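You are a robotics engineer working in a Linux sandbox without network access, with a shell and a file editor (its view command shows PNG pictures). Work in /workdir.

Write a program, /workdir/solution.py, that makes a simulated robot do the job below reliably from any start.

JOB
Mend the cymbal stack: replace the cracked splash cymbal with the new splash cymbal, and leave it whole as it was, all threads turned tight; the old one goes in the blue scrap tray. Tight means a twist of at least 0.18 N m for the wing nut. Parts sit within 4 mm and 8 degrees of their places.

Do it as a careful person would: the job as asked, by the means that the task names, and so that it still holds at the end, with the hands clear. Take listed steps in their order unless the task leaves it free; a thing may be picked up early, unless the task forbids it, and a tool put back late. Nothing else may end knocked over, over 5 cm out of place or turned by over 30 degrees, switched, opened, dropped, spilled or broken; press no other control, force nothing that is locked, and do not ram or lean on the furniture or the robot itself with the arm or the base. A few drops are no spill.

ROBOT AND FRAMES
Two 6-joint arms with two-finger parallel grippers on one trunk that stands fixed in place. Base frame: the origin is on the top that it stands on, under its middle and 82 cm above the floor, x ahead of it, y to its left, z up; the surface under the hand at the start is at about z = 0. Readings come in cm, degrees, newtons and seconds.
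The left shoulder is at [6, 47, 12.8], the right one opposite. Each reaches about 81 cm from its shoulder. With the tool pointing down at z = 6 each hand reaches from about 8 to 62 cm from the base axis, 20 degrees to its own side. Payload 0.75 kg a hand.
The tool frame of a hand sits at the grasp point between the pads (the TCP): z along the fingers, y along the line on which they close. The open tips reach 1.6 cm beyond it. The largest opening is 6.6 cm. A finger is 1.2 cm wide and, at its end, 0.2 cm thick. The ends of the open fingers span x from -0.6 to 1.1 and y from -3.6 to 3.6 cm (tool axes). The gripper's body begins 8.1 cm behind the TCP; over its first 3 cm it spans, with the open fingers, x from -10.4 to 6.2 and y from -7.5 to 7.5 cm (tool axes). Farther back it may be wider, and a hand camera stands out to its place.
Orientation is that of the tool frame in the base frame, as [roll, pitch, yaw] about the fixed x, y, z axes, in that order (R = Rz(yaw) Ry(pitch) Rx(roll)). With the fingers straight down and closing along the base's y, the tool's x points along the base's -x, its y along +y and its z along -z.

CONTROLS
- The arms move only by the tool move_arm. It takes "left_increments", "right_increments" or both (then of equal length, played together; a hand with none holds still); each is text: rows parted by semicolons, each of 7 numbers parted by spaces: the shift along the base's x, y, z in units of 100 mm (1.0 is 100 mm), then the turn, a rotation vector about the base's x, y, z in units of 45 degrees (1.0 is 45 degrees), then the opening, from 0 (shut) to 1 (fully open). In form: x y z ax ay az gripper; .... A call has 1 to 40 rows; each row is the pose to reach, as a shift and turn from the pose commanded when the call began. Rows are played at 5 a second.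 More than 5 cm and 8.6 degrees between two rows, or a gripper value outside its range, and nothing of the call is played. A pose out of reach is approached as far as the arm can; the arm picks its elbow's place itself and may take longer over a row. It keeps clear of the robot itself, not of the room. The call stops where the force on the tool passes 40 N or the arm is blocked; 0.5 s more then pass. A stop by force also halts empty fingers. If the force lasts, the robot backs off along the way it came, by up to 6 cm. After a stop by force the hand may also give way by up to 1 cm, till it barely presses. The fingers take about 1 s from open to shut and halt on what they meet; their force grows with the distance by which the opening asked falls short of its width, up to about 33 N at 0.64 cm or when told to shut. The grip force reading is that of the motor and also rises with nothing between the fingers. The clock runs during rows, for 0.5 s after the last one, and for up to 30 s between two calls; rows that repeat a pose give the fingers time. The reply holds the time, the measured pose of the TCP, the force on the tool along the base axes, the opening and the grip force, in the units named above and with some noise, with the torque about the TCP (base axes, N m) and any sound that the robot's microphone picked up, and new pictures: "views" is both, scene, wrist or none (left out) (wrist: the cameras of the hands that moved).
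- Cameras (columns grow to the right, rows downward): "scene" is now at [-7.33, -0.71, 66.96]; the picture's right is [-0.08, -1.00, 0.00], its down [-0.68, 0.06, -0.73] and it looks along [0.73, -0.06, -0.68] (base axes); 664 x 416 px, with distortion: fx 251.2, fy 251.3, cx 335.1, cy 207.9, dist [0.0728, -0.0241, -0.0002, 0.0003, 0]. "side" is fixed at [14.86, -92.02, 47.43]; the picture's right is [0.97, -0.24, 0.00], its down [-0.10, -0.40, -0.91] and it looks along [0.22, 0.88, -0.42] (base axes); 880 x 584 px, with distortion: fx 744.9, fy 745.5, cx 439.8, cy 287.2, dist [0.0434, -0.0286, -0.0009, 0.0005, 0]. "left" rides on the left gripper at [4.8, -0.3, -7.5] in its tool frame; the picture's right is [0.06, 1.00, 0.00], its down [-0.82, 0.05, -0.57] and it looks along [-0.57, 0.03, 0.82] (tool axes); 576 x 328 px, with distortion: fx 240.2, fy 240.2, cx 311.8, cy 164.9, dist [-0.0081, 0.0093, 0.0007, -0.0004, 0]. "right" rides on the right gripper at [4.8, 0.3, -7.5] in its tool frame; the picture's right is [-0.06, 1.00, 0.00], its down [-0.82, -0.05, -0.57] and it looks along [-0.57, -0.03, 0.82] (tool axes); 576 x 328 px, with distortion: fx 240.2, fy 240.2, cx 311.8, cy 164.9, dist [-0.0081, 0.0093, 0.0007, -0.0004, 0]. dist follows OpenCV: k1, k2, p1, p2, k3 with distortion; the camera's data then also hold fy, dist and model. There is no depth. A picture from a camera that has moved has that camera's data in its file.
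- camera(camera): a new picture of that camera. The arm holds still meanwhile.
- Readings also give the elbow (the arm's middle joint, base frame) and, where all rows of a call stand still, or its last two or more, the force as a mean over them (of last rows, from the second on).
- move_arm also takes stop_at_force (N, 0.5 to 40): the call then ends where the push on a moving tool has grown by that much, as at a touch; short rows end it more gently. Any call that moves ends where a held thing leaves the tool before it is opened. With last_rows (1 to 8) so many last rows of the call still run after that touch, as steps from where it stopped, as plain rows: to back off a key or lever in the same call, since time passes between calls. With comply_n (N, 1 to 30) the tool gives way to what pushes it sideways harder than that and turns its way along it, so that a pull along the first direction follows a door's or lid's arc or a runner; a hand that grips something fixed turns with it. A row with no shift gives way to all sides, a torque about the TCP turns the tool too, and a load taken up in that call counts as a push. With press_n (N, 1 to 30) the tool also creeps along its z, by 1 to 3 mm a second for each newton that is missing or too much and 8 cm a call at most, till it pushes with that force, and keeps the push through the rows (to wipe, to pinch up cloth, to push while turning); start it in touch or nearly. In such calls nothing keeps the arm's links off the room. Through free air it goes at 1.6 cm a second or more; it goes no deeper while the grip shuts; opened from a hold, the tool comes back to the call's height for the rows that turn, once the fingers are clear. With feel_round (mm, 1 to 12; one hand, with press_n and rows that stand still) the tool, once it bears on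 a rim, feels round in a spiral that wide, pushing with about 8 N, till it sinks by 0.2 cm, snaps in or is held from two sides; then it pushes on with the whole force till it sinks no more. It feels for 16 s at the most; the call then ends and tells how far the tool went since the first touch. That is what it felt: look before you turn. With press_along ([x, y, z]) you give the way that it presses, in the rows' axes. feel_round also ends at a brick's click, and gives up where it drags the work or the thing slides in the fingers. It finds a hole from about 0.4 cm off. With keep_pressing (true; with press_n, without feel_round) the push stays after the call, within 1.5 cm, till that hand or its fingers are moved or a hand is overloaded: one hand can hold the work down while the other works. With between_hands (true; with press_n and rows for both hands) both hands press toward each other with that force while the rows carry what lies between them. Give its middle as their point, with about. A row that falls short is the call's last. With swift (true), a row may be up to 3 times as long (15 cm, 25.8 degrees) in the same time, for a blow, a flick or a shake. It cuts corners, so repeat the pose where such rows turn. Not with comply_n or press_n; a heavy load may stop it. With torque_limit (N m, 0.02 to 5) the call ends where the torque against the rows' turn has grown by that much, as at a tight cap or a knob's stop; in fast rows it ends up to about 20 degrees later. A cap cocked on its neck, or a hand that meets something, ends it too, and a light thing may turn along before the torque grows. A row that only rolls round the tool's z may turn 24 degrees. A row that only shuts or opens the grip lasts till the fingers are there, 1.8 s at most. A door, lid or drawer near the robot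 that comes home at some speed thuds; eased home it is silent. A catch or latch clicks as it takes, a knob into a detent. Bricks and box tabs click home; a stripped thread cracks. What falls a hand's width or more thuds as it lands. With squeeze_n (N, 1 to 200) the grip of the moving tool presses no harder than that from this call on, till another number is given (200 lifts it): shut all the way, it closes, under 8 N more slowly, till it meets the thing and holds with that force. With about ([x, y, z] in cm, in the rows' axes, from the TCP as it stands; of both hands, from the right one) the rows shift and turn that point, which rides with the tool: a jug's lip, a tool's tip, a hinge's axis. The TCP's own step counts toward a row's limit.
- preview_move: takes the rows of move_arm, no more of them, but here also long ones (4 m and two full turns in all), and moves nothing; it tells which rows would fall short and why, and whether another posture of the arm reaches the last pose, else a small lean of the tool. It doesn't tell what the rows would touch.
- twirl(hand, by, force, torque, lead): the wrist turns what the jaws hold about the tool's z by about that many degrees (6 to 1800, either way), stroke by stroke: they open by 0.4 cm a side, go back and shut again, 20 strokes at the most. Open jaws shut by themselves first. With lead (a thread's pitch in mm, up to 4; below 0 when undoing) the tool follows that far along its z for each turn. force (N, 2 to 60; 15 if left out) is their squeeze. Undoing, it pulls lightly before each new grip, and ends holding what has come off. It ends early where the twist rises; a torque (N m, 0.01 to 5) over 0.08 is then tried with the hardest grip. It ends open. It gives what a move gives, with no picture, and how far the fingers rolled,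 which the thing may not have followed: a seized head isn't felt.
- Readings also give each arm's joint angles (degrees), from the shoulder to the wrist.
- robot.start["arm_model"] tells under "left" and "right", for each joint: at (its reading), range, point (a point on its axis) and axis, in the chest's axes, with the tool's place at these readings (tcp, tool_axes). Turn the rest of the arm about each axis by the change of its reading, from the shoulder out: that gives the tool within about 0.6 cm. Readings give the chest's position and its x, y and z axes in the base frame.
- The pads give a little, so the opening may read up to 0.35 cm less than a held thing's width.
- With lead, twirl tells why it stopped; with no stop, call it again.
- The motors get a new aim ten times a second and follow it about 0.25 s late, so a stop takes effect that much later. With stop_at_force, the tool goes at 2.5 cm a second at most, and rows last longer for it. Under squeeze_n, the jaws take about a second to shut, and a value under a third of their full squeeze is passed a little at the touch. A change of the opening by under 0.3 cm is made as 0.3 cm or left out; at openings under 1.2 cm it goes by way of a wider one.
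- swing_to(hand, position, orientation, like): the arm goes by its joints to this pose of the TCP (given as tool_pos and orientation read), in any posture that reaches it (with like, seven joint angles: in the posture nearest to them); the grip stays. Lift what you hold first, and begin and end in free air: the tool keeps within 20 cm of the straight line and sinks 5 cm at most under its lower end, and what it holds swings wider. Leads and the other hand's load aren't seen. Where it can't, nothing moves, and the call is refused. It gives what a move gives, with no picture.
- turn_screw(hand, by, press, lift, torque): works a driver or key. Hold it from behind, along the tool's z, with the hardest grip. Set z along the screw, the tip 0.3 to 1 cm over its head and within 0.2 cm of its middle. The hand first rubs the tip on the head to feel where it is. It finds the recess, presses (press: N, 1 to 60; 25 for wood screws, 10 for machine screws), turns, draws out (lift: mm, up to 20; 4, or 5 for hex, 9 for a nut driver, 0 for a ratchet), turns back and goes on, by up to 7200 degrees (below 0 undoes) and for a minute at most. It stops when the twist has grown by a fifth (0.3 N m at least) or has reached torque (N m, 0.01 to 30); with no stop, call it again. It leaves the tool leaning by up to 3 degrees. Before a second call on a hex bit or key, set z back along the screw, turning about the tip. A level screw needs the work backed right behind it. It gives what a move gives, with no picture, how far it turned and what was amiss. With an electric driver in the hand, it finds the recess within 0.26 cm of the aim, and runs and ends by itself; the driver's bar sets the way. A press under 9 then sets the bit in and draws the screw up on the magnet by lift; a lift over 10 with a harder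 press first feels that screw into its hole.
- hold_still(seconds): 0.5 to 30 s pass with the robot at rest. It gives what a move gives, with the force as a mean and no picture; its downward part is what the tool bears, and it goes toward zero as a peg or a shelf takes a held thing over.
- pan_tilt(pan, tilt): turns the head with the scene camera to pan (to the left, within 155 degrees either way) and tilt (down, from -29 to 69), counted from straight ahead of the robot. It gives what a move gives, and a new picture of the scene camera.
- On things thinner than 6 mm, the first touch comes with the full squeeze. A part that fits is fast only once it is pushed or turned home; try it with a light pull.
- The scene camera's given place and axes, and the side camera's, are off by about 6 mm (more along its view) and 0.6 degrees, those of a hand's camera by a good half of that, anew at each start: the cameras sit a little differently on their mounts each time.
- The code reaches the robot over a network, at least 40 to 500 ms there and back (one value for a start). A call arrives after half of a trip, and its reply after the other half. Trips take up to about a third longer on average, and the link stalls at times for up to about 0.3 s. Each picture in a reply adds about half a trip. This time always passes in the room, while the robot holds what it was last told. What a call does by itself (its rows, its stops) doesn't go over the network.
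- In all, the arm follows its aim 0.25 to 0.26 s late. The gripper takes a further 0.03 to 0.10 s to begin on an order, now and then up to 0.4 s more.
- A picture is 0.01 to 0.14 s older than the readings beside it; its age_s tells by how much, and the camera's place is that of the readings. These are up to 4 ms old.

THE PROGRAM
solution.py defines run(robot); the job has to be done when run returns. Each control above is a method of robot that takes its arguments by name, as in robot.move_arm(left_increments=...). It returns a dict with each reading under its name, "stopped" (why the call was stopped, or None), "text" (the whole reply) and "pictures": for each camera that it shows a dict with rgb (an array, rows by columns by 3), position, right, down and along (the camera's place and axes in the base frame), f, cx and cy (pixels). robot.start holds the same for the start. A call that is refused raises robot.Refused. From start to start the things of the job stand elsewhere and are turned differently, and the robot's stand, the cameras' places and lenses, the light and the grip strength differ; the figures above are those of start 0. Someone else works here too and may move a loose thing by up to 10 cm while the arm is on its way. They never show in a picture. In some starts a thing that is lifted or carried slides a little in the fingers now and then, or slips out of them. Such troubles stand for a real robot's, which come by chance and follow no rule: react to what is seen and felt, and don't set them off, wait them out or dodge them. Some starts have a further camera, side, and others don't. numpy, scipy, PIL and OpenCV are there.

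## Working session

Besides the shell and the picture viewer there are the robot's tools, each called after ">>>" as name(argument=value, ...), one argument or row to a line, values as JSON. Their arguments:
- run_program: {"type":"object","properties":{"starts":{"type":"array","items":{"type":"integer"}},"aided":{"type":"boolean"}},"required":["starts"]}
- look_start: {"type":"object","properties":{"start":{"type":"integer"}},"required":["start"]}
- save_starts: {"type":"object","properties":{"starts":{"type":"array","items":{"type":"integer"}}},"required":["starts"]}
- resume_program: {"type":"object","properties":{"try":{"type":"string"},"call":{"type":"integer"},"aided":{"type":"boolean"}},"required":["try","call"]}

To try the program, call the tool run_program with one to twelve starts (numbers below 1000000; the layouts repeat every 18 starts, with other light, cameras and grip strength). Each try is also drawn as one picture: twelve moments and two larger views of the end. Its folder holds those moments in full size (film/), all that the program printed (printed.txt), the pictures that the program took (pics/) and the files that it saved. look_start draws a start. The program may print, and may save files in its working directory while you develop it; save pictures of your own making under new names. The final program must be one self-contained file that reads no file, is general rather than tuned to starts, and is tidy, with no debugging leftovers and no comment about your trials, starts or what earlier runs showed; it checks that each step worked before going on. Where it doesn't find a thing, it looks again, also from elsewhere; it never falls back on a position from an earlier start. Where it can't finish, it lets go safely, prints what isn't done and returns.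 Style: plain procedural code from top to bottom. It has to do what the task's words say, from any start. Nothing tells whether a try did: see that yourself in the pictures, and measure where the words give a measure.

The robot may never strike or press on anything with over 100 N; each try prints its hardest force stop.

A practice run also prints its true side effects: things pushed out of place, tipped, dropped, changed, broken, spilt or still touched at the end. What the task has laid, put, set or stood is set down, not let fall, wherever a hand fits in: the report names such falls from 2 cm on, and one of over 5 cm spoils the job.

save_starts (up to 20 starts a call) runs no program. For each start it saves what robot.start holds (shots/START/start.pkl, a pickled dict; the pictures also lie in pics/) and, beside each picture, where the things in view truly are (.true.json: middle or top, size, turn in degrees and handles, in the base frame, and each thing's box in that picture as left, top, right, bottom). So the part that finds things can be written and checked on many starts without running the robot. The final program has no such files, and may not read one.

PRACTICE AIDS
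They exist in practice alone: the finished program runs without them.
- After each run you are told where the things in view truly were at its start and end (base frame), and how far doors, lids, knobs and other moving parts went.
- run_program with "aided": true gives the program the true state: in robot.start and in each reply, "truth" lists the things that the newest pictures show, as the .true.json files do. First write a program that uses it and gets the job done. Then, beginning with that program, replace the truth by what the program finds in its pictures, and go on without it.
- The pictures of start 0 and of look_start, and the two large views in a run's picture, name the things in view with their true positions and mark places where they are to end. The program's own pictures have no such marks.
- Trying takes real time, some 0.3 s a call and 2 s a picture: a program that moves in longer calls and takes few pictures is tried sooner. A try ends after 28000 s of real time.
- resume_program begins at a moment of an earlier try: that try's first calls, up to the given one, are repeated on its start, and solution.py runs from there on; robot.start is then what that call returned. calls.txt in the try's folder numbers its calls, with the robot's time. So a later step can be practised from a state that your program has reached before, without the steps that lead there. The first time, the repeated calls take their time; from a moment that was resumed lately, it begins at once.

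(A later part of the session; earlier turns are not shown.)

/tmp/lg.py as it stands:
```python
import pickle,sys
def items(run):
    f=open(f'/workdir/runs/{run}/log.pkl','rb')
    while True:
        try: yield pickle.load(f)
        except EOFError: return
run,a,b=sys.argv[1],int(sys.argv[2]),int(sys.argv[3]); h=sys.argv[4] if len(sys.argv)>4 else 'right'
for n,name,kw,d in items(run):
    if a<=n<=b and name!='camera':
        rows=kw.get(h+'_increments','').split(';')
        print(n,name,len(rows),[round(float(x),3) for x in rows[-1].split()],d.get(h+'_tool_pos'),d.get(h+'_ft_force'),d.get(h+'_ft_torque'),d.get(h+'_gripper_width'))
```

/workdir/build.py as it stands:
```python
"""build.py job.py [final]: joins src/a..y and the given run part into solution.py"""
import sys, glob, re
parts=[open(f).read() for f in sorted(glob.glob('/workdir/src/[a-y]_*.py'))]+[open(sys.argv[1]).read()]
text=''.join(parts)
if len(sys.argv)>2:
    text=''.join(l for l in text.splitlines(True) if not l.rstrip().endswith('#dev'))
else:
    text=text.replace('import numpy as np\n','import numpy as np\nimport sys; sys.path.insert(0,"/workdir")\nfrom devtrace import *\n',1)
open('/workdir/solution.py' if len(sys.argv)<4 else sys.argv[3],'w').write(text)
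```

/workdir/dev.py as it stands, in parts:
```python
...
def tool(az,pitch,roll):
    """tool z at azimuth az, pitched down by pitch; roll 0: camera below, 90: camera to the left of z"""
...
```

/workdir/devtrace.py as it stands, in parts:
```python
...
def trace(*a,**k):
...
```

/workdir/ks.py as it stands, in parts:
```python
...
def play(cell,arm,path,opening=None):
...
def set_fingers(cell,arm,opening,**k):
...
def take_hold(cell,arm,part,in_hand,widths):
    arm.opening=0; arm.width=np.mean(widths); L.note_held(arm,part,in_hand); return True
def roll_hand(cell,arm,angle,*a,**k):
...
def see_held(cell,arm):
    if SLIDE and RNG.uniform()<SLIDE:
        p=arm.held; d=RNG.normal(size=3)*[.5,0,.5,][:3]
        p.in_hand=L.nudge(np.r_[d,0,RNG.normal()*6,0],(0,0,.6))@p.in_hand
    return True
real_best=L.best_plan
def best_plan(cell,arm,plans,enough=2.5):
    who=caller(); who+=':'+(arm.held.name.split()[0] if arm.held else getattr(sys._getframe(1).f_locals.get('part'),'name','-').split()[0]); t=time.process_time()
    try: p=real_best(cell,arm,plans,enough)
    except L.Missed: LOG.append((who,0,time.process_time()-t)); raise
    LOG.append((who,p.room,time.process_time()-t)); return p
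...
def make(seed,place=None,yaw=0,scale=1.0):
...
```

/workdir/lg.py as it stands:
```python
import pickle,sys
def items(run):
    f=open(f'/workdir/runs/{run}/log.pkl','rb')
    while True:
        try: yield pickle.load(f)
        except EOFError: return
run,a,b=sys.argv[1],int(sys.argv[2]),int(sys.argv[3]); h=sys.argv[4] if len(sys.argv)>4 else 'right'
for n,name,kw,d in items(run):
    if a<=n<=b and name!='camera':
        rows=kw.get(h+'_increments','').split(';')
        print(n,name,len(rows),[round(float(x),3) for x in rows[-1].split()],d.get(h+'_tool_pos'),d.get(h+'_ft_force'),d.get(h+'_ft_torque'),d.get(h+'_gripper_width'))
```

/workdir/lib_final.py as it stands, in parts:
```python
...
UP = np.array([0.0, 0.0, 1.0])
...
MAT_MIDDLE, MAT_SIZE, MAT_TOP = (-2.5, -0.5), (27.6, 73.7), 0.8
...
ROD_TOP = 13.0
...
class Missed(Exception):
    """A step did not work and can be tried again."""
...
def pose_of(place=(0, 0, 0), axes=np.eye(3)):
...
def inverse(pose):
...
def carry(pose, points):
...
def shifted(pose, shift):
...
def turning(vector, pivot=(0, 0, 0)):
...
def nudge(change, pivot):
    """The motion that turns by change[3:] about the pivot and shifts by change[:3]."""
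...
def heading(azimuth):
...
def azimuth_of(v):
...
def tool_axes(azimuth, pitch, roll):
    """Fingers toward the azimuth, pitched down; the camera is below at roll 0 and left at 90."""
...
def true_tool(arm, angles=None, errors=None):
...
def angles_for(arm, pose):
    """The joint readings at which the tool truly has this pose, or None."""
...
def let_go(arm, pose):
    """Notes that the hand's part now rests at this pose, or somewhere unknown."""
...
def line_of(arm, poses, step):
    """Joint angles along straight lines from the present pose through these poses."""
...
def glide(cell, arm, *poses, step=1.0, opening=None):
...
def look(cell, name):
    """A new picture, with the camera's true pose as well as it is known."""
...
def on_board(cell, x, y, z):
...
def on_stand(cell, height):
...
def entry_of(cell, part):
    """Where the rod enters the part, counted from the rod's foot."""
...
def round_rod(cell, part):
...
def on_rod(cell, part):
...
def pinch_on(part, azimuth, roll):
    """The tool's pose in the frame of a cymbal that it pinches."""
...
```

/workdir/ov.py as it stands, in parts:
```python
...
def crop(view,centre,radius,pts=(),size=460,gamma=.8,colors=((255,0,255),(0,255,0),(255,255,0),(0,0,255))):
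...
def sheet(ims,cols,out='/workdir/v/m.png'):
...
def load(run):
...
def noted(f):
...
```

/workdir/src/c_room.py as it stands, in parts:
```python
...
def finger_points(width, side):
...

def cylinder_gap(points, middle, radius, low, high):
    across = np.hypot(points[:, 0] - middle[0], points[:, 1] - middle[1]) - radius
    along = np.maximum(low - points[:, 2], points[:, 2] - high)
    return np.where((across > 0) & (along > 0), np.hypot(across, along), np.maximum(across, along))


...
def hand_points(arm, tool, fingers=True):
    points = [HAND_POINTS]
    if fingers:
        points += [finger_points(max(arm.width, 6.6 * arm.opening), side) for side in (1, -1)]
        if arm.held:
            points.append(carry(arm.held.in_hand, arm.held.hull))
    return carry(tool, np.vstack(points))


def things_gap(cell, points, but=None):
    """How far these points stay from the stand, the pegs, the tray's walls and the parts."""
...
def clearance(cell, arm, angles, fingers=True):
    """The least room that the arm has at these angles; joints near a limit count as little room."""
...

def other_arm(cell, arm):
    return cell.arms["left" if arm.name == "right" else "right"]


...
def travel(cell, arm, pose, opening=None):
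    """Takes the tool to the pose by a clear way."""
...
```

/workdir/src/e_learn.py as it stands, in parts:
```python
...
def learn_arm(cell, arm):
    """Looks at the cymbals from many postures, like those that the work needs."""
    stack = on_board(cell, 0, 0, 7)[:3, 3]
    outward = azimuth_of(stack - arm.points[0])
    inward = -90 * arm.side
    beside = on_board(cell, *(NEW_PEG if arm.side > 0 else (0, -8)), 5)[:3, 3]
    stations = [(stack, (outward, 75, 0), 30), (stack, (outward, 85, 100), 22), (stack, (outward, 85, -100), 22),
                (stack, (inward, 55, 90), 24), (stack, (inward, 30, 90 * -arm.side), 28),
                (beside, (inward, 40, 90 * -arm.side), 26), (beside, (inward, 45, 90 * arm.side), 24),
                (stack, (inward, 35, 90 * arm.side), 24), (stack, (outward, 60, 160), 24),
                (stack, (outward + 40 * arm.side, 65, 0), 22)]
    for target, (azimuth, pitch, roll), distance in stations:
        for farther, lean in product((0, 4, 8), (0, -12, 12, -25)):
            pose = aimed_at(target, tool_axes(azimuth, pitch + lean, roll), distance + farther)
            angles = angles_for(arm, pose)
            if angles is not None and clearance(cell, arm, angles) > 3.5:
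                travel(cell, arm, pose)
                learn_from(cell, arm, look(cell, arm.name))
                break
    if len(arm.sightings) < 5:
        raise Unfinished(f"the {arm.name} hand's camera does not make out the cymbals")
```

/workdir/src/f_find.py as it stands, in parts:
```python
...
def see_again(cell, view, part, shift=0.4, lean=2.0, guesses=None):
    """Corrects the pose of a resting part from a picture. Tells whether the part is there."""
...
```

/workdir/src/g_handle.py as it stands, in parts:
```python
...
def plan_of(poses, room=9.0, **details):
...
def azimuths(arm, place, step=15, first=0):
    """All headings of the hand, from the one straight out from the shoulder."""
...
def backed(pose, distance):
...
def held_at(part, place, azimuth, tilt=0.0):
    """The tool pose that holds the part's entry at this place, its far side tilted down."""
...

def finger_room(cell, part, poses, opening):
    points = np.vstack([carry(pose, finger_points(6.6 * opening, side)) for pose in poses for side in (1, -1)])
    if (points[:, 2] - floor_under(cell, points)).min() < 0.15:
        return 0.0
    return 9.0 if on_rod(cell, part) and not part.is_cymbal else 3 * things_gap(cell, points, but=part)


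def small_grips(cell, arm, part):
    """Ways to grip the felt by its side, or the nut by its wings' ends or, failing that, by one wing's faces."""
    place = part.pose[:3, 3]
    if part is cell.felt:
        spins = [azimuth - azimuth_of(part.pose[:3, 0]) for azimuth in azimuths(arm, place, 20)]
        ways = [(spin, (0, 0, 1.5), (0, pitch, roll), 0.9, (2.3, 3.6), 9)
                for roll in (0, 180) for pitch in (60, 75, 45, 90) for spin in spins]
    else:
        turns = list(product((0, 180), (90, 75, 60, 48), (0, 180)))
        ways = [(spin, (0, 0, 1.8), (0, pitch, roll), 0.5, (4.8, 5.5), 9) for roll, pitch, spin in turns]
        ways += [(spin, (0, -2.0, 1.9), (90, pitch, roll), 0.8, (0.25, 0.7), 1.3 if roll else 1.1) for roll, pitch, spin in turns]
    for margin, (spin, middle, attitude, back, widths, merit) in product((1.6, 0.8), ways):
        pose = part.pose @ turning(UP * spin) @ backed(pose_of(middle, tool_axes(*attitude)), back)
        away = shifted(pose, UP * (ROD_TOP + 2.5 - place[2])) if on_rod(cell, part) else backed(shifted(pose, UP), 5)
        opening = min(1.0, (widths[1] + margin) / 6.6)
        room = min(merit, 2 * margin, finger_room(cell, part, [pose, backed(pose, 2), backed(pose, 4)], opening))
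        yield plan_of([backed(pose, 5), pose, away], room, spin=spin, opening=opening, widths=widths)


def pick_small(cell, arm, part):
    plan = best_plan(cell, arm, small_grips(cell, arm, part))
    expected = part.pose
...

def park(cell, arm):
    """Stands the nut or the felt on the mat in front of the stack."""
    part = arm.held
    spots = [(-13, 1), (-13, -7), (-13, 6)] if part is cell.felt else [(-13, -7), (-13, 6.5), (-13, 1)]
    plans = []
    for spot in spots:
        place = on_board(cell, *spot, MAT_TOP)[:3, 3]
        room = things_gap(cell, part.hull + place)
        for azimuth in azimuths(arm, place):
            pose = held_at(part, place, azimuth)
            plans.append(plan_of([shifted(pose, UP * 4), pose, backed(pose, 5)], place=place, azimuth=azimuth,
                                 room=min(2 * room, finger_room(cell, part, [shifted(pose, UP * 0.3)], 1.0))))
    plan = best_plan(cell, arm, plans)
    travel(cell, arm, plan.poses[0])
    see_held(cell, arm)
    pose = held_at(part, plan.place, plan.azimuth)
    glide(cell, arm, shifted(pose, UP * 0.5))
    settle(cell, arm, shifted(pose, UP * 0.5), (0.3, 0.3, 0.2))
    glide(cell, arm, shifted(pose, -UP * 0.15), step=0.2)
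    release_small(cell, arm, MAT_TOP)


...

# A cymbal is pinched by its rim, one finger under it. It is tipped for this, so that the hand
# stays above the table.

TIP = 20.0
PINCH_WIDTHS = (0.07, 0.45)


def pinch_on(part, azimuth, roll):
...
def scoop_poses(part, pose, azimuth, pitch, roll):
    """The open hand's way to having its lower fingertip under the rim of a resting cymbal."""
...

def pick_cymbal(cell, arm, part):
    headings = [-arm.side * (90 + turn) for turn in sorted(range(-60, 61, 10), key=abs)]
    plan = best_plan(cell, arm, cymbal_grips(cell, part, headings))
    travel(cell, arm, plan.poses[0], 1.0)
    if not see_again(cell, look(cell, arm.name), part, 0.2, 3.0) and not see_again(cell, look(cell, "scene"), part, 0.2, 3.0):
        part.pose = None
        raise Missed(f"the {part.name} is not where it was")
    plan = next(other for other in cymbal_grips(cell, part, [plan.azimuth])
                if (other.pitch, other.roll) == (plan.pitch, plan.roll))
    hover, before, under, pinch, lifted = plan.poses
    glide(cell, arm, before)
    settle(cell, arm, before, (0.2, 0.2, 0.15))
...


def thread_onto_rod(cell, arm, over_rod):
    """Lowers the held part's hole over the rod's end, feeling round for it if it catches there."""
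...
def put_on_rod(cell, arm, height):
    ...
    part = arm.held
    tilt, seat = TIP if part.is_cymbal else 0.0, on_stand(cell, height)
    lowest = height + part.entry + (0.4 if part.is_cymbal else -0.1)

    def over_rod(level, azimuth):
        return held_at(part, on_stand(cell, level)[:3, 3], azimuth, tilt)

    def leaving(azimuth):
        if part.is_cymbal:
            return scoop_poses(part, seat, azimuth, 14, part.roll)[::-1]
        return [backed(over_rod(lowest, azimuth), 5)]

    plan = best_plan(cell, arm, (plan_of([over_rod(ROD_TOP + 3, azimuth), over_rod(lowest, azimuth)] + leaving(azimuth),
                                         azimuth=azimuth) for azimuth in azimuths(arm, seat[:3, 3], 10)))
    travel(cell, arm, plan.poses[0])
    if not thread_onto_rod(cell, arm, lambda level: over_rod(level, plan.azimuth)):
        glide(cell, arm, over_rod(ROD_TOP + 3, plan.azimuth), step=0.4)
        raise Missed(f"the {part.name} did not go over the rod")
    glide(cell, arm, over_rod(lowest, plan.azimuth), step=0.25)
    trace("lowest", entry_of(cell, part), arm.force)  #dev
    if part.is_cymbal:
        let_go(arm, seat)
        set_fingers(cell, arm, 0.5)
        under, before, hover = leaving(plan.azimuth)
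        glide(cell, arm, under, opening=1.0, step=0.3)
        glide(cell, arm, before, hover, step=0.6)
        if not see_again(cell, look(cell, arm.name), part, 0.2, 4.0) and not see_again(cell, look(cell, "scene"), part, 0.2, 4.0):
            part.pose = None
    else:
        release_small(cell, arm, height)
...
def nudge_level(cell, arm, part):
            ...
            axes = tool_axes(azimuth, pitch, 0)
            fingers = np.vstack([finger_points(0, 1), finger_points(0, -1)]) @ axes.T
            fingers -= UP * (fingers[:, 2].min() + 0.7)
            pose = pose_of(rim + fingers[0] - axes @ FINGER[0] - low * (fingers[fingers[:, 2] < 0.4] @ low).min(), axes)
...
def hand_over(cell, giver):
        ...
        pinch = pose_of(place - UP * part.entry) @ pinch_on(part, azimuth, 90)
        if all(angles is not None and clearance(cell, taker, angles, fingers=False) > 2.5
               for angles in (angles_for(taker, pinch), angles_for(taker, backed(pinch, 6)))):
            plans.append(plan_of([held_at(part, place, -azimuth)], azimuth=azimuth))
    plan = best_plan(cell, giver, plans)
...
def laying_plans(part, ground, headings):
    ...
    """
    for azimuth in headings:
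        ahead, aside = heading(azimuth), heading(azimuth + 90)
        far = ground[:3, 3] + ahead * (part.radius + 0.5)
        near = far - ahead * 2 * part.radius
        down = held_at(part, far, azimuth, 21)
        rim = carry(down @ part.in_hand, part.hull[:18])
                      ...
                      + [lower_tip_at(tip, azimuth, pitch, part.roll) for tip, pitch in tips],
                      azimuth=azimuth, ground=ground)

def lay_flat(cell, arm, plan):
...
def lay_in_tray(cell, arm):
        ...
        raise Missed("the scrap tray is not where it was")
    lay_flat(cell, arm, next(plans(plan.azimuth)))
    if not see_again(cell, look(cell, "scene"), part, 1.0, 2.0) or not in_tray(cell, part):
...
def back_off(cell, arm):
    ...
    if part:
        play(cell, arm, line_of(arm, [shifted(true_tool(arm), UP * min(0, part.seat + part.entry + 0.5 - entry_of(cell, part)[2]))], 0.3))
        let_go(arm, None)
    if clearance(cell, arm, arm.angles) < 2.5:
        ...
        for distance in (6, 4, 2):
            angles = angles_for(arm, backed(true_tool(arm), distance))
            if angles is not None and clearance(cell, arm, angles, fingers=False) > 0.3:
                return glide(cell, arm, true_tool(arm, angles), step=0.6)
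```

```bash
cd /workdir && cat > /tmp/a.py <<'E'
import sys,pickle,numpy as np
sys.path.insert(0,'/workdir')
from ov import load
L=load(sys.argv[1]); a,b=int(sys.argv[2]),int(sys.argv[3])
for n,name,kw,d in L:
    if a<=n<=b and d.get('truth') and d.get('pictures'):
        print(n,d.get('time_s'),[(t['name'][:12],t['centre'],t.get('tilt')) for t in d['truth'] if t['name'] in('cymbal stand','thin felt','cracked splash cymbal')], d.get('right_tool_pos'),d.get('right_ft_force'),d.get('right_gripper_width'))
E
python /tmp/a.py 063_start107 183 225 | cut -c1-260; python lg.py 063_start107 222 224 | cut -c1-260
```

```text
183 None [('cracked spla', [33.3, 5.0, 7.3], 0), ('cymbal stand', [33.3, 5.0, 6.9], 0)] None None None
185 None [('cracked spla', [33.3, 5.0, 7.3], 0), ('cymbal stand', [33.3, 5.0, 6.9], 0)] None None None
191 None [('cracked spla', [33.3, 4.5, 13.6], 29), ('cymbal stand', [33.3, 5.0, 6.9], 0)] None None None
192 None [('cracked spla', [33.3, 4.5, 13.7], 29), ('cymbal stand', [33.3, 5.0, 6.9], 0)] None None None
193 None [('cracked spla', [33.4, 4.5, 13.7], 28), ('cymbal stand', [33.3, 5.0, 6.9], 0)] None None None
194 None [('cracked spla', [33.4, 4.5, 13.7], 28), ('cymbal stand', [33.3, 5.0, 6.9], 0)] None None None
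195 None [('cracked spla', [33.4, 4.5, 13.8], 28), ('cymbal stand', [33.3, 5.0, 6.9], 0)] None None None
196 None [('cracked spla', [33.4, 4.5, 13.8], 28), ('cymbal stand', [33.3, 5.0, 6.9], 0)] None None None
197 None [('cracked spla', [33.4, 4.5, 13.9], 28), ('cymbal stand', [33.3, 5.0, 6.9], 0)] None None None
198 None [('cracked spla', [33.4, 4.5, 13.9], 28), ('cymbal stand', [33.3, 5.0, 6.9], 0)] None None None
199 None [('cracked spla', [33.4, 4.5, 14.0], 28), ('cymbal stand', [33.3, 5.0, 6.9], 0)] None None None
200 None [('cracked spla', [33.4, 4.5, 14.0], 28), ('cymbal stand', [33.3, 5.0, 6.9], 0)] None None None
201 None [('cracked spla', [33.5, 4.5, 14.0], 28), ('cymbal stand', [33.3, 5.0, 6.9], 0)] None None None
202 None [('cracked spla', [33.5, 4.5, 14.0], 28), ('cymbal stand', [33.3, 5.0, 6.9], 0)] None None None
203 None [('cracked spla', [33.5, 4.5, 14.1], 28), ('cymbal stand', [33.3, 5.0, 6.9], 0)] None None None
204 None [('cracked spla', [33.5, 4.5, 14.1], 28), ('cymbal stand', [33.3, 5.0, 6.9], 0)] None None None
205 None [('cracked spla', [33.5, 4.5, 14.1], 28), ('cymbal stand', [33.3, 5.0, 6.9], 0)] None None None
206 None [('cracked spla', [33.5, 4.5, 14.1], 28), ('cymbal stand', [33.3, 5.0, 6.9], 0)] None None None
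207 None [('cracked spla', [33.5, 4.5, 14.2], 28), ('cymbal stand', [33.3, 5.0, 6.9], 0)] None None None
208 None [('cracked spla', [33.5, 4.5, 14.2], 28), ('cymbal stand', [33.3, 5.0, 6.9], 0)] None None None
209 None [('cracked spla', [33.5, 4.5, 14.2], 28), ('cymbal stand', [33.3, 5.0, 6.9], 0)] None None None
210 None [('cracked spla', [33.5, 4.6, 14.2], 28), ('cymbal stand', [33.3, 5.0, 6.9], 0)] None None None
211 None [('cracked spla', [33.5, 4.6, 14.3], 28), ('cymbal stand', [33.3, 5.0, 6.9], 0)] None None None
212 None [('cracked spla', [33.5, 4.6, 14.3], 28), ('cymbal stand', [33.3, 5.0, 6.9], 0)] None None None
213 None [('cracked spla', [33.5, 4.6, 14.3], 28), ('cymbal stand', [33.3, 5.0, 6.9], 0)] None None None
214 None [('cracked spla', [33.5, 4.6, 14.3], 28), ('cymbal stand', [33.3, 5.0, 6.9], 0)] None None None
215 None [('cracked spla', [33.5, 4.6, 14.3], 28), ('cymbal stand', [33.3, 5.0, 6.9], 0)] None None None
216 None [('cracked spla', [33.5, 4.6, 14.4], 28), ('cymbal stand', [33.3, 5.0, 6.9], 0)] None None None
217 None [('cracked spla', [33.5, 4.6, 14.4], 28), ('cymbal stand', [33.3, 5.0, 6.9], 0)] None None None
218 None [('cracked spla', [33.5, 4.6, 14.4], 28), ('cymbal stand', [33.3, 5.0, 6.9], 0)] None None None
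219 None [('cracked spla', [33.5, 4.6, 14.4], 28), ('cymbal stand', [33.3, 5.0, 6.9], 0)] None None None
220 None [('cracked spla', [33.5, 4.6, 14.4], 28), ('cymbal stand', [33.3, 5.0, 6.9], 0)] None None None
221 None [('cracked spla', [33.6, 4.6, 14.4], 28), ('cymbal stand', [33.3, 5.0, 6.9], 0)] None None None
222 None [('cracked spla', [33.6, 4.6, 14.4], 28), ('cymbal stand', [33.3, 5.0, 6.9], 0)] None None None
223 move_arm 38 [-1.091, -3.207, 0.724, -0.199, 0.121, -1.284, 0.0] [22.47, -36.62, 26.51] [1.4, 1.4, 2.0] [-0.16, 0.42, 0.02] 0.18
```

```bash
cd /workdir && cat > /tmp/b.py <<'E'
import sys,pickle,glob,numpy as np
sys.path.insert(0,'/workdir')
from ov import load
import re
# the lift of cymbals off the rod: commanded vs reached, force, width
for run in sorted(glob.glob('/workdir/runs/05[68]_start*'))+sorted(glob.glob('/workdir/runs/063_start*')):
    r=run.split('/')[-1]
    try: L=load(r)
    except Exception: continue
    by={n:(name,kw,d) for n,name,kw,d in L}
    out=[]
    for l in open(run+'/trace.txt'):
        m=re.match(r'(\d+) t\d+ shut (bell|cracked|red|new)',l)
        if m:
            n=int(m[1]); k=n+1
            if m[2]=='red' and k not in by: continue
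            name,kw,d=by[k]; hand=[h for h in('left','right') if h+'_increments' in kw]
            if not hand: continue
            hand=hand[0]; last=[float(v) for v in kw[hand+'_increments'].split(';')[-1].split()]
            if last[2]<.3: continue
            d0=by[n][2]
            out.append('%s %.1f short %.2f Fz %.1f w %.2f'%(m[2][:4],last[2]*10,last[2]*10-(d[hand+'_tool_pos'][2]-d0[hand+'_tool_pos'][2]),d[hand+'_ft_force'][2],d[hand+'_gripper_width']))
    print(r,' | '.join(out))
E
python /tmp/b.py
```

```text
056_start1 bell 6.1 short 1.56 Fz -6.6 w 0.13 | red 8.0 short 0.20 Fz -4.5 w 3.08 | crac 9.3 short 2.43 Fz -8.3 w 0.18 | new 7.8 short 0.57 Fz -8.5 w 0.15 | red 5.8 short 0.65 Fz -6.7 w 3.04
056_start10 bell 6.2 short 2.12 Fz -7.3 w 0.14 | red 8.1 short 1.21 Fz -5.9 w 3.08 | crac 8.5 short 1.55 Fz -9.6 w 0.17 | new 7.5 short 1.20 Fz -7.3 w 0.16 | red 6.5 short 1.33 Fz -4.3 w 3.02
056_start14 bell 6.2 short 1.59 Fz -6.2 w 0.16 | red 8.2 short 1.87 Fz -6.2 w 3.06 | crac 8.9 short 1.97 Fz -9.3 w 0.18
056_start2 bell 6.5 short 1.72 Fz -8.4 w 0.14 | red 8.1 short 1.47 Fz -5.5 w 2.81 | crac 8.5 short 1.52 Fz -9.3 w 0.17 | new 7.8 short 0.52 Fz -8.7 w 0.17 | red 7.1 short 1.34 Fz -5.1 w 3.04
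056_start3 bell 6.5 short 2.47 Fz -6.5 w 0.14 | red 8.1 short 1.40 Fz -5.1 w 3.01 | crac 9.0 short 1.57 Fz -9.2 w 0.18 | new 7.7 short 0.94 Fz -10.1 w 0.18 | red 6.5 short 1.32 Fz -3.6 w 3.04
056_start4 bell 6.3 short 1.56 Fz -6.7 w 0.14 | red 8.1 short 1.38 Fz -4.9 w 2.83 | crac 9.1 short 1.59 Fz -8.9 w 0.18
058_start0 bell 6.7 short 2.41 Fz -8.9 w 0.16 | red 8.1 short 1.37 Fz -4.5 w 3.08 | crac 8.5 short 1.40 Fz -8.4 w 0.20 | new 8.3 short 1.29 Fz -10.4 w 0.16 | red 6.7 short 1.42 Fz -2.1 w 3.08
058_start15 bell 6.6 short 2.30 Fz -6.7 w 0.13 | red 8.1 short 1.36 Fz -3.1 w 2.97 | crac 9.3 short 1.66 Fz -8.5 w 0.17 | new 7.7 short 1.11 Fz -9.6 w 0.17 | red 6.4 short 1.30 Fz -4.2 w 2.90
058_start16 bell 6.5 short 1.99 Fz -6.6 w 0.15 | red 8.1 short 1.24 Fz -5.9 w 3.13 | crac 8.9 short 1.44 Fz -9.0 w 0.26 | new 7.7 short 1.21 Fz -6.9 w 0.19 | red 6.9 short 1.80 Fz -4.8 w 3.16
058_start17 bell 6.2 short 1.49 Fz -6.5 w 0.15 | red 8.8 short 2.01 Fz -5.5 w 3.08 | crac 9.1 short 2.03 Fz -10.0 w 0.19 | new 7.4 short 0.68 Fz -7.5 w 0.15 | red 5.8 short 0.55 Fz -3.5 w 3.12
058_start20 bell 6.5 short 1.56 Fz -7.8 w 0.15 | red 8.6 short 1.50 Fz -4.6 w 3.05 | crac 8.6 short 1.45 Fz -8.8 w 0.17 | new 7.8 short 0.57 Fz -9.5 w 0.17 | red 7.4 short 1.94 Fz -5.3 w 3.05
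058_start21 bell 6.5 short 2.38 Fz -6.9 w 0.14 | red 8.1 short 1.50 Fz -6.1 w 3.11 | crac 9.0 short 1.60 Fz -8.6 w 0.18 | new 7.7 short 0.91 Fz -9.5 w 0.18 | red 6.6 short 1.28 Fz -3.1 w 3.03
058_start22 bell 6.3 short 1.61 Fz -7.5 w 0.14 | red 8.1 short 1.48 Fz -4.9 w 3.04 | crac 9.1 short 1.56 Fz -9.6 w 0.17 | new 7.6 short 0.76 Fz -7.6 w 0.17 | red 7.1 short 1.21 Fz -5.5 w 3.01
058_start23 bell 6.3 short 1.56 Fz -7.2 w 0.13 | red 8.1 short 1.45 Fz -4.6 w 3.04 | crac 9.0 short 1.47 Fz -8.1 w 0.18 | new 7.6 short 0.86 Fz -7.9 w 0.18 | red 7.1 short 1.23 Fz -4.9 w 3.04
058_start24 bell 6.4 short 1.56 Fz -6.2 w 0.14 | red 8.1 short 1.43 Fz -5.1 w 2.78 | crac 9.1 short 1.61 Fz -6.8 w 0.19 | new 7.8 short 0.51 Fz -9.2 w 0.16 | red 7.4 short 1.40 Fz -4.8 w 3.08
058_start25 bell 6.3 short 1.72 Fz -7.4 w 0.15 | red 8.1 short 1.45 Fz -5.8 w 2.90 | crac 9.0 short 1.63 Fz -9.7 w 0.17 | new 7.5 short 0.56 Fz -8.9 w 0.19 | red 7.1 short 1.30 Fz -5.6 w 3.15
058_start26 bell 6.3 short 1.51 Fz -7.9 w 0.16 | red 8.1 short 1.33 Fz -4.3 w 2.91 | crac 8.6 short 1.57 Fz -9.2 w 0.19 | new 7.5 short 0.48 Fz -8.5 w 0.16 | red 7.3 short 1.68 Fz -4.4 w 3.07
058_start27 bell 6.2 short 1.46 Fz -6.8 w 0.14 | red 8.1 short 1.49 Fz -5.1 w 2.81 | crac 8.8 short 1.51 Fz -9.7 w 0.17 | new 7.5 short 0.50 Fz -7.4 w 0.17 | red 7.1 short 1.46 Fz -5.2 w 3.07
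063_start100 bell 6.2 short 2.09 Fz -7.2 w 0.15 | red 8.1 short 1.42 Fz -4.8 w 3.09 | crac 8.5 short 1.43 Fz -9.7 w 0.18 | new 7.0 short 0.76 Fz -9.1 w 0.18 | red 5.8 short 0.84 Fz -3.2 w 3.03
063_start107 bell 6.3 short 1.46 Fz -6.7 w 0.16 | red 9.0 short 1.94 Fz -5.0 w 2.96 | crac 9.0 short 1.93 Fz -9.0 w 0.33
```

```bash
cd /workdir && ls runs/063_start107/pics | tail -42 | head -8; ls runs/063_start107/film; python - <<'E'
from ov import *
fs=['runs/063_start107/n_0191_11_held.pkl',sorted(glob.glob('runs/063_start107/n_0221*'))[0],glob.glob('runs/058_start17/n_019*held.pkl')[0]]
ims=[]
for f in fs:
    v,name,pose,t,board=noted(f)
    ims.append(crop(v,carry(board,UP*11),13,[[carry(board,UP*z) for z in (7,9,11,13)]],size=560,gamma=.55))
sheet(ims,3)
E
```

```text
240_scene.json
240_scene.png
241_scene.json
241_scene.png
242_scene.json
242_scene.png
243_scene.json
243_scene.png
00_0s.png
01_45s.png
02_149s.png
03_235s.png
04_374s.png
05_492s.png
06_499s.png
07_502s.png
08_505s.png
09_509s.png
10_514s.png
11_526s.png
```

View /workdir/v/m.png

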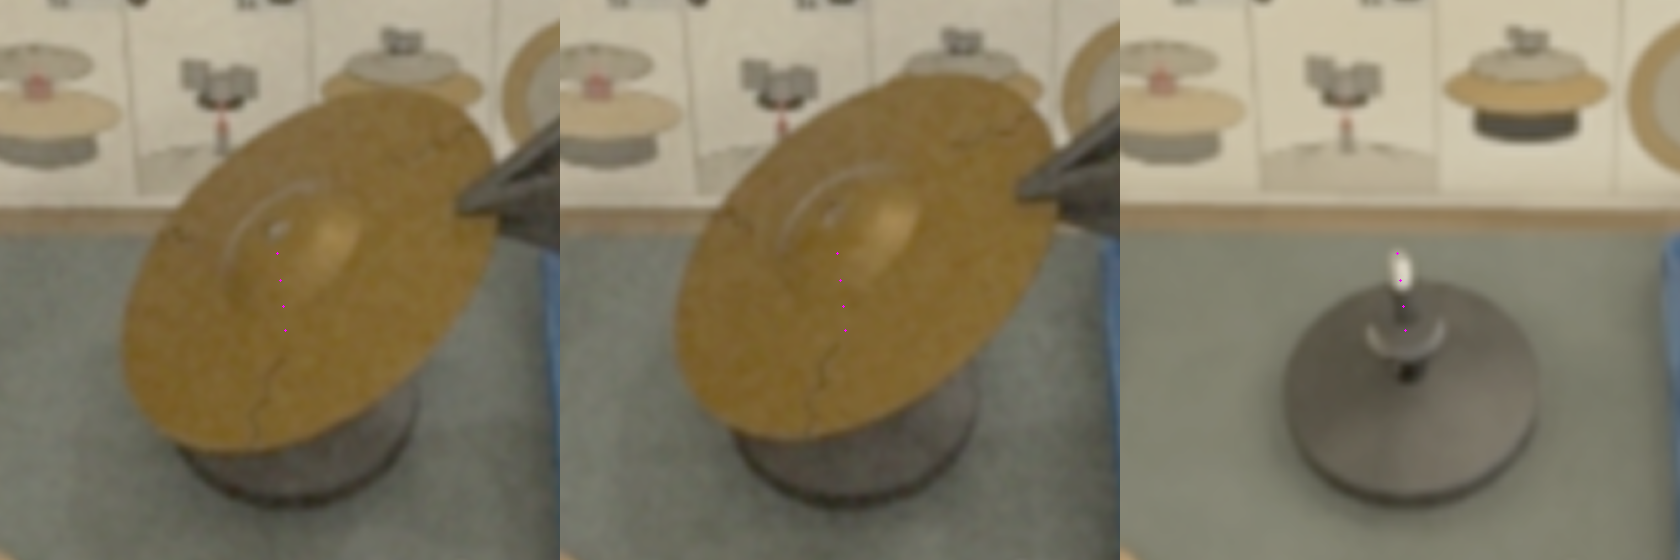

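```bash
cd /workdir && cp -r src old/src_0820 && python - <<'E'
s=open('ks.py').read()
s=s.replace("""        p.in_hand=L.nudge(np.r_[d,0,RNG.normal()*6,0],(0,0,.6))@p.in_hand
""","""        sag=0
        if p.is_cymbal:
            sag=RNG.uniform(0,10)-getattr(p,'_sag',0); p._sag=getattr(p,'_sag',0)+sag; sag*=-np.sign(p.in_hand[1,2]); d*=.6
        if not L.round_rod(cell,p) and np.linalg.norm(L.entry_of(cell,p)-L.UP*L.ROD_TOP)>1.2:
            p.in_hand=L.nudge(np.r_[d,-sag,RNG.normal()*6,0],(0,0,.6))@p.in_hand
        elif p.is_cymbal: p._sag-=sag*-np.sign(p.in_hand[1,2])
""")
s=s.replace("arm.opening=0; arm.width=np.mean(widths);","part._sag=0; arm.opening=0; arm.width=np.mean(widths);")
open('ks.py','w').write(s)
E
python - <<'E'
import sys; sys.path.insert(0,'/workdir')
import ks, numpy as np
L=ks.L
c,_=ks.make(0)
for roll in (90,-90):
    ih=L.inverse(L.pinch_on(c.cracked,90,roll)); tool=L.pinch_on(c.cracked,90,roll)
    sag=8*-np.sign(ih[1,2])
    print(roll, ih[:3,2], (tool@L.nudge(np.r_[0,0,0,-sag,0,0],(0,0,.6))@ih)[:3,3])
E
```

```text
90 [-0.    0.98  0.17] [ 0.   -0.11 -1.23]
-90 [-0.   -0.98  0.17] [-0.   -0.11 -1.23]
```

```bash
cd /workdir && time python ks.py 96 s 2>&1 | cut -c1-230
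```

```text
6 [28.3  0. ] done {'Setback: the right arm has no room for the next move.': 2} ['lay_in_tray:cracked']
9 [38.3 -5. ] too many steps went wrong {'Setback: the right arm has no room for the next move.': 16} ['park:red']
13 [ 38.3 -10. ] too many steps went wrong {'Setback: the right arm has no room for the next move.': 3, 'Setback: the left arm has no room for the next move.': 13} ['lay_in_tray:cracked']
15 [38.3 -5. ] too many steps went wrong {'Setback: the right arm has no room for the next move.': 16} ['park:red']
19 [ 38.3 -10. ] done {'Setback: the right arm has no room for the next move.': 5} ['lay_in_tray:cracked']
25 [ 38.3 -10. ] too many steps went wrong {'Setback: the left arm has no room for the next move.': 16} ['put_on_rod:red']
27 [38.3 -5. ] done {'Setback: the right arm cannot follow a line that the step needs.': 1} []
30 [28.3  0. ] done {'Setback: the right arm has no room for the next move.': 4} ['lay_in_tray:cracked']
31 [ 38.3 -10. ] too many steps went wrong {'Setback: the left arm has no room for the next move.': 16} ['put_on_rod:red']
42 [28.3  0. ] done {'Setback: the left arm cannot follow a line that the step needs.': 1} []
45 [38.3 -5. ] too many steps went wrong {'Setback: the right arm has no room for the next move.': 16} ['park:wing']
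48 [28.3  0. ] too many steps went wrong {'Setback: the right arm has no room for the next move.': 16} ['lay_in_tray:cracked']
54 [28.3  0. ] too many steps went wrong {'Setback: the right arm has no room for the next move.': 16} ['park:red']
55 [ 38.3 -10. ] too many steps went wrong {'Setback: the left arm has no room for the next move.': 16} ['put_on_rod:red']
57 [38.3 -5. ] too many steps went wrong {'Setback: the right arm has no room for the next move.': 16} ['park:red']
64 [33.3 -5. ] done {'Setback: the right arm has no room for the next move.': 8} ['lay_in_tray:cracked']
67 [ 38.3 -10. ] done {'Setback: the right arm has no room for the next move.': 11} ['lay_in_tray:cracked']
71 [33.3  5. ] too many steps went wrong {'Setback: the right arm has no room for the next move.': 16} ['park:red']
85 [ 38.3 -10. ] too many steps went wrong {'Setback: the right arm has no room for the next move.': 9, 'Setback: the left arm has no room for the next move.': 7} ['lay_in_tray:cracked']
95 [33.3  5. ] too many steps went wrong {'Setback: the right arm has no room for the next move.': 16} ['lay_in_tray:cracked']
learn                    n 192 room [10. 10. 10. 10.] cpu max 0.0
park:wing                n 111 room [0.  0.  0.  2.4] cpu max 0.1
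pick_cymbal:bell         n  95 room [1.56 1.58 1.68 1.89] cpu max 0.4
stand_by:bell            n 183 room [3.19 3.29 3.6  4.36] cpu max 0.0
pick_small:red           n 183 room [2.24 2.31 2.67 3.2 ] cpu max 0.2
park:red                 n 170 room [0.   0.   0.   0.94] cpu max 0.1
pick_cymbal:cracked      n  90 room [3.19 3.19 3.19 3.19] cpu max 0.0
lay_in_tray:cracked      n 162 room [0.   0.   0.   0.87] cpu max 0.1
hand_over:bell           n  88 room [5.85 6.7  7.06 7.39] cpu max 0.0
pick_cymbal:new          n  88 room [1.38 1.38 1.38 1.38] cpu max 0.3
put_on_rod:new           n  88 room [1.81 2.09 2.21 2.37] cpu max 0.1
put_on_rod:red           n 152 room [0.   0.   0.   5.57] cpu max 0.0
put_on_rod:bell          n  83 room [2.12 2.12 2.12 2.77] cpu max 0.1
pick_small:wing          n  83 room [1.86 2.25 2.53 3.2 ] cpu max 0.1
put_on_rod:wing          n  83 room [5.53 8.13 8.49 8.85] cpu max 0.0
real	4m6.425s
user	8m7.210s
sys	0m0.225s
```

```bash
cd /workdir && python - <<'E'
import re
def sub(f,a,b,n=1):
    s=open(f).read(); assert s.count(a)>=1,(f,a); assert n!=1 or s.count(a)==1,(f,a,s.count(a)); open(f,'w').write(s.replace(a,b))
sub('src/c_room.py','''def other_arm(cell, arm):''','''def room_at(cell, arm, pose, fingers=True):
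    """The arm's clearance with the tool at this pose; none if it is out of reach."""
    angles = angles_for(arm, pose)
    return 0.0 if angles is None else clearance(cell, arm, angles, fingers)


def other_arm(cell, arm):''')
sub('src/e_learn.py','''            angles = angles_for(arm, pose)
            if angles is not None and clearance(cell, arm, angles) > 3.5:
''','''            if room_at(cell, arm, pose) > 3.5:
''')
sub('src/f_find.py','''        angles = angles_for(arm, pose)
        if angles is not None and clearance(cell, arm, angles) > 3:
''','''        if room_at(cell, arm, pose) > 3:
''')
g='src/g_handle.py'
sub(g,'''        if all(angles is not None and clearance(cell, taker, angles, fingers=False) > 2.5
               for angles in (angles_for(taker, pinch), angles_for(taker, backed(pinch, 6)))):
''','''        if all(room_at(cell, taker, backed(pinch, distance), fingers=False) > 2.5 for distance in (0, 6)):
''')
sub(g,'''            angles = angles_for(arm, backed(true_tool(arm), distance))
            if angles is not None and clearance(cell, arm, angles, fingers=False) > 0.3:
                return glide(cell, arm, true_tool(arm, angles), step=0.6)
''','''            if room_at(cell, arm, backed(true_tool(arm), distance), fingers=False) > 0.3:
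                return glide(cell, arm, backed(true_tool(arm), distance), step=0.6)
''')
sub(g,'''def finger_room(cell, part, poses, opening):
    points = np.vstack([carry(pose, finger_points(6.6 * opening, side)) for pose in poses for side in (1, -1)])
''','''def finger_room(cell, part, poses, opening):
    points = np.vstack([carry(pose, both_fingers(6.6 * opening)) for pose in poses])
''')
sub(g,'''            fingers = np.vstack([finger_points(0, 1), finger_points(0, -1)]) @ axes.T
''','''            fingers = both_fingers(0) @ axes.T
''')
sub('src/c_room.py','''def cylinder_gap(''','''def both_fingers(width):
    return np.vstack([finger_points(width, 1), finger_points(width, -1)])


def cylinder_gap(''')
sub('src/c_room.py','''        points += [finger_points(max(arm.width, 6.6 * arm.opening), side) for side in (1, -1)]
''','''        points.append(both_fingers(max(arm.width, 6.6 * arm.opening)))
''')
sub(g,'''        ways += [(spin, (0, -2.0, 1.9), (90, pitch, roll), 0.8, (0.25, 0.7), 1.3 if roll else 1.1) for roll, pitch, spin in turns]
    for margin, (spin, middle, attitude, back, widths, merit) in product((1.6, 0.8), ways):
        pose = part.pose @ turning(UP * spin) @ backed(pose_of(middle, tool_axes(*attitude)), back)
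        away = shifted(pose, UP * (ROD_TOP + 2.5 - place[2])) if on_rod(cell, part) else backed(shifted(pose, UP), 5)
        opening = min(1.0, (widths[1] + margin) / 6.6)
        room = min(merit, 2 * margin, finger_room(cell, part, [pose, backed(pose, 2), backed(pose, 4)], opening))
''','''        ways += [(spin, (0, -2.0, 1.9), (90, pitch, roll), 0.8, (0.25, 0.7), 1.3 if roll else 1.1)
                 for roll, pitch, spin in turns]
    over_rod = on_stand(cell, ROD_TOP + 5)[:3, 3]
    for margin, (spin, middle, attitude, back, widths, merit) in product((1.6, 0.8), ways):
        pose = part.pose @ turning(UP * spin) @ backed(pose_of(middle, tool_axes(*attitude)), back)
        away = shifted(pose, UP * (ROD_TOP + 2.5 - place[2])) if on_rod(cell, part) else backed(shifted(pose, UP), 5)
        onward = pose_of(over_rod, tool_axes(azimuth_of(over_rod - arm.points[0]), *attitude[1:]))
        opening = min(1.0, (widths[1] + margin) / 6.6)
        room = min(merit, 2 * margin, room_at(cell, arm, onward, fingers=False) / 2,
                   finger_room(cell, part, [pose, backed(pose, 2), backed(pose, 4)], opening))
''')
sub(g,'''def park(cell, arm):
    """Stands the nut or the felt on the mat in front of the stack."""
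    part = arm.held
    spots = [(-13, 1), (-13, -7), (-13, 6)] if part is cell.felt else [(-13, -7), (-13, 6.5), (-13, 1)]
    plans = []
    for spot in spots:
        place = on_board(cell, *spot, MAT_TOP)[:3, 3]
        room = things_gap(cell, part.hull + place)
        for azimuth in azimuths(arm, place):
            pose = held_at(part, place, azimuth)
            plans.append(plan_of([shifted(pose, UP * 4), pose, backed(pose, 5)], place=place, azimuth=azimuth,
                                 room=min(2 * room, finger_room(cell, part, [shifted(pose, UP * 0.3)], 1.0))))
    plan = best_plan(cell, arm, plans)
    travel(cell, arm, plan.poses[0])
    see_held(cell, arm)
    pose = held_at(part, plan.place, plan.azimuth)
''','''def standing_at(part, place, azimuth):
    """The tool pose that stands the part at this place, or as near above it as the fingertips allow."""
    pose = held_at(part, place, azimuth)
    return shifted(pose, UP * max(0, place[2] + 0.2 - carry(pose, both_fingers(6.6))[:, 2].min()))


def park(cell, arm):
    """Stands the nut or the felt on the mat in front of the stack."""
    part = arm.held
    spots = [(-13, 1), (-13, -7), (-13, 6)] if part is cell.felt else [(-13, -7), (-13, 6.5), (-13, 1)]
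    plans = []
    for spot in spots:
        place = on_board(cell, *spot, MAT_TOP)[:3, 3]
        room = things_gap(cell, part.hull + place)
        for azimuth in azimuths(arm, place):
            pose = standing_at(part, place, azimuth)
            plans.append(plan_of([shifted(pose, UP * 4), pose, backed(pose, 5)], place=place, azimuth=azimuth,
                                 room=min(2 * room, finger_room(cell, part, [shifted(pose, UP * 0.3)], 1.0))))
    plan = best_plan(cell, arm, plans)
    travel(cell, arm, plan.poses[0])
    see_held(cell, arm)
    pose = standing_at(part, plan.place, plan.azimuth)
''')
sub(g,'''# A cymbal is pinched by its rim, one finger under it. It is tipped for this, so that the hand
# stays above the table.

TIP = 20.0
''','''# A cymbal is pinched by its rim, one finger under it. It is tipped for this, so that the hand
# stays above the table. If it sags in the pinch it is tipped farther, but no more than is needed:
# each tilt comes with the most room that it is credited with.

TIP = 20.0
TILTS = {TIP: 9.0, 24.0: 1.3, 28.0: 1.2, 33.0: 1.1, 40.0: 1.0}
''')
sub(g,'''    tilt, seat = TIP if part.is_cymbal else 0.0, on_stand(cell, height)
    lowest = height + part.entry + (0.4 if part.is_cymbal else -0.1)

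    def over_rod(level, azimuth):
        return held_at(part, on_stand(cell, level)[:3, 3], azimuth, tilt)

    def leaving(azimuth):
        if part.is_cymbal:
            return scoop_poses(part, seat, azimuth, 14, part.roll)[::-1]
        return [backed(over_rod(lowest, azimuth), 5)]

    plan = best_plan(cell, arm, (plan_of([over_rod(ROD_TOP + 3, azimuth), over_rod(lowest, azimuth)] + leaving(azimuth),
                                         azimuth=azimuth) for azimuth in azimuths(arm, seat[:3, 3], 10)))
    travel(cell, arm, plan.poses[0])
    if not thread_onto_rod(cell, arm, lambda level: over_rod(level, plan.azimuth)):
        glide(cell, arm, over_rod(ROD_TOP + 3, plan.azimuth), step=0.4)
        raise Missed(f"the {part.name} did not go over the rod")
    glide(cell, arm, over_rod(lowest, plan.azimuth), step=0.25)
    trace("lowest", entry_of(cell, part), arm.force)  #dev
    if part.is_cymbal:
        let_go(arm, seat)
        set_fingers(cell, arm, 0.5)
        under, before, hover = leaving(plan.azimuth)
        glide(cell, arm, under, opening=1.0, step=0.3)
        glide(cell, arm, before, hover, step=0.6)
        if not see_again(cell, look(cell, arm.name), part, 0.2, 4.0) and not see_again(cell, look(cell, "scene"), part, 0.2, 4.0):
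            part.pose = None
''','''    seat, lowest = on_stand(cell, height), height + part.entry + (0.4 if part.is_cymbal else -0.1)

    def over_rod(level, way):
        return held_at(part, on_stand(cell, level)[:3, 3], *way)

    def plans():
        for tilt, azimuth in product(TILTS if part.is_cymbal else [0.0], azimuths(arm, seat[:3, 3], 10)):
            high, low = over_rod(ROD_TOP + 3, (azimuth, tilt)), over_rod(lowest, (azimuth, tilt))
            away = scoop_poses(part, seat, azimuth, 14, part.roll)[::-1] if part.is_cymbal else [backed(low, 5)]
            yield plan_of([high, low] + away, TILTS.get(tilt, 9.0), way=(azimuth, tilt))

    plan = best_plan(cell, arm, plans())
    travel(cell, arm, plan.poses[0])
    if not thread_onto_rod(cell, arm, lambda level: over_rod(level, plan.way)):
        glide(cell, arm, over_rod(ROD_TOP + 3, plan.way), step=0.4)
        raise Missed(f"the {part.name} did not go over the rod")
    glide(cell, arm, over_rod(lowest, plan.way), step=0.25)
    trace("lowest", entry_of(cell, part), arm.force)  #dev
    if part.is_cymbal:
        let_go(arm, seat)
        set_fingers(cell, arm, 0.5)
        under, before, hover = plan.poses[2:]
        glide(cell, arm, under, opening=1.0, step=0.3)
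        glide(cell, arm, before, hover, step=0.6)
        see_cymbal(cell, arm, part, 4.0)
''')
sub(g,'''    if not see_again(cell, look(cell, arm.name), part, 0.2, 3.0) and not see_again(cell, look(cell, "scene"), part, 0.2, 3.0):
        part.pose = None
        raise Missed(f"the {part.name} is not where it was")
''','''    see_cymbal(cell, arm, part, 3.0)
''')
sub(g,'''def pick_cymbal(cell, arm, part):''','''def see_cymbal(cell, arm, part, lean):
    if not any(see_again(cell, look(cell, name), part, 0.2, lean) for name in (arm.name, "scene")):
        part.pose = None
        raise Missed(f"the {part.name} is not where it should be")


def pick_cymbal(cell, arm, part):''')
sub(g,'''    for azimuth in headings:
        ahead, aside = heading(azimuth), heading(azimuth + 90)
''','''    for tilt, azimuth in product(TILTS, headings):
        ahead, aside = heading(azimuth), heading(azimuth + 90)
''')
sub(g,"down = held_at(part, far, azimuth, 21)","down = held_at(part, far, azimuth, tilt + 1)")
sub(g,'''                      azimuth=azimuth, ground=ground)''','''                      TILTS[tilt], azimuth=azimuth, ground=ground)''')
sub(g,"    lay_flat(cell, arm, next(plans(plan.azimuth)))","    lay_flat(cell, arm, best_plan(cell, arm, plans(plan.azimuth)))")
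sub(g,'''        play(cell, arm, line_of(arm, [shifted(true_tool(arm), UP * min(0, part.seat + part.entry + 0.5 - entry_of(cell, part)[2]))], 0.3))
''','''        drop = max(0, entry_of(cell, part)[2] - part.seat - part.entry - 0.5)
        play(cell, arm, line_of(arm, [shifted(true_tool(arm), -UP * drop)], 0.3))
''')
E
sed -i "s/who=caller(); who+=/who=caller().replace('<genexpr>',''); who+=/" ks.py; python ks.py 96 s 2>&1 | cut -c1-230
```

```text
19 [ 38.3 -10. ] too many steps went wrong {'Setback: the left arm has no room for the next move.': 16} ['put_on_rod:red']
25 [ 38.3 -10. ] too many steps went wrong {'Setback: the left arm has no room for the next move.': 16} ['put_on_rod:red']
27 [38.3 -5. ] done {'Setback: the right arm cannot follow a line that the step needs.': 1} []
42 [28.3  0. ] done {'Setback: the left arm cannot follow a line that the step needs.': 1} []
54 [28.3  0. ] too many steps went wrong {'Setback: the right arm has no room for the next move.': 16} ['park:red']
learn                    n 192 room [10. 10. 10. 10.] cpu max 0.0
park:wing                n  96 room [1.92 2.24 2.27 2.44] cpu max 0.1
pick_cymbal:bell         n  96 room [1.56 1.58 1.69 1.89] cpu max 0.4
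stand_by:bell            n 191 room [3.19 3.29 3.59 4.36] cpu max 0.0
pick_small:red           n 191 room [2.24 2.27 2.66 3.2 ] cpu max 0.9
park:red                 n 111 room [0.   0.   0.   2.89] cpu max 0.1
pick_cymbal:cracked      n  95 room [3.19 3.19 3.19 3.19] cpu max 0.0
lay_in_tray:cracked      n 190 room [1.1  1.3  1.3  1.54] cpu max 0.2
hand_over:bell           n  95 room [5.85 6.71 7.06 7.39] cpu max 0.0
pick_cymbal:new          n  95 room [1.38 1.38 1.38 1.38] cpu max 0.4
put_on_rod:new           n  95 room [1.81 2.1  2.21 2.37] cpu max 0.2
put_on_rod:red           n 126 room [0.   0.   0.   5.88] cpu max 0.0
put_on_rod:bell          n  93 room [2.12 2.12 2.12 2.82] cpu max 0.1
pick_small:wing          n  93 room [1.81 2.3  2.54 3.2 ] cpu max 0.2
put_on_rod:wing          n  93 room [7.97 8.32 8.49 8.85] cpu max 0.0
```

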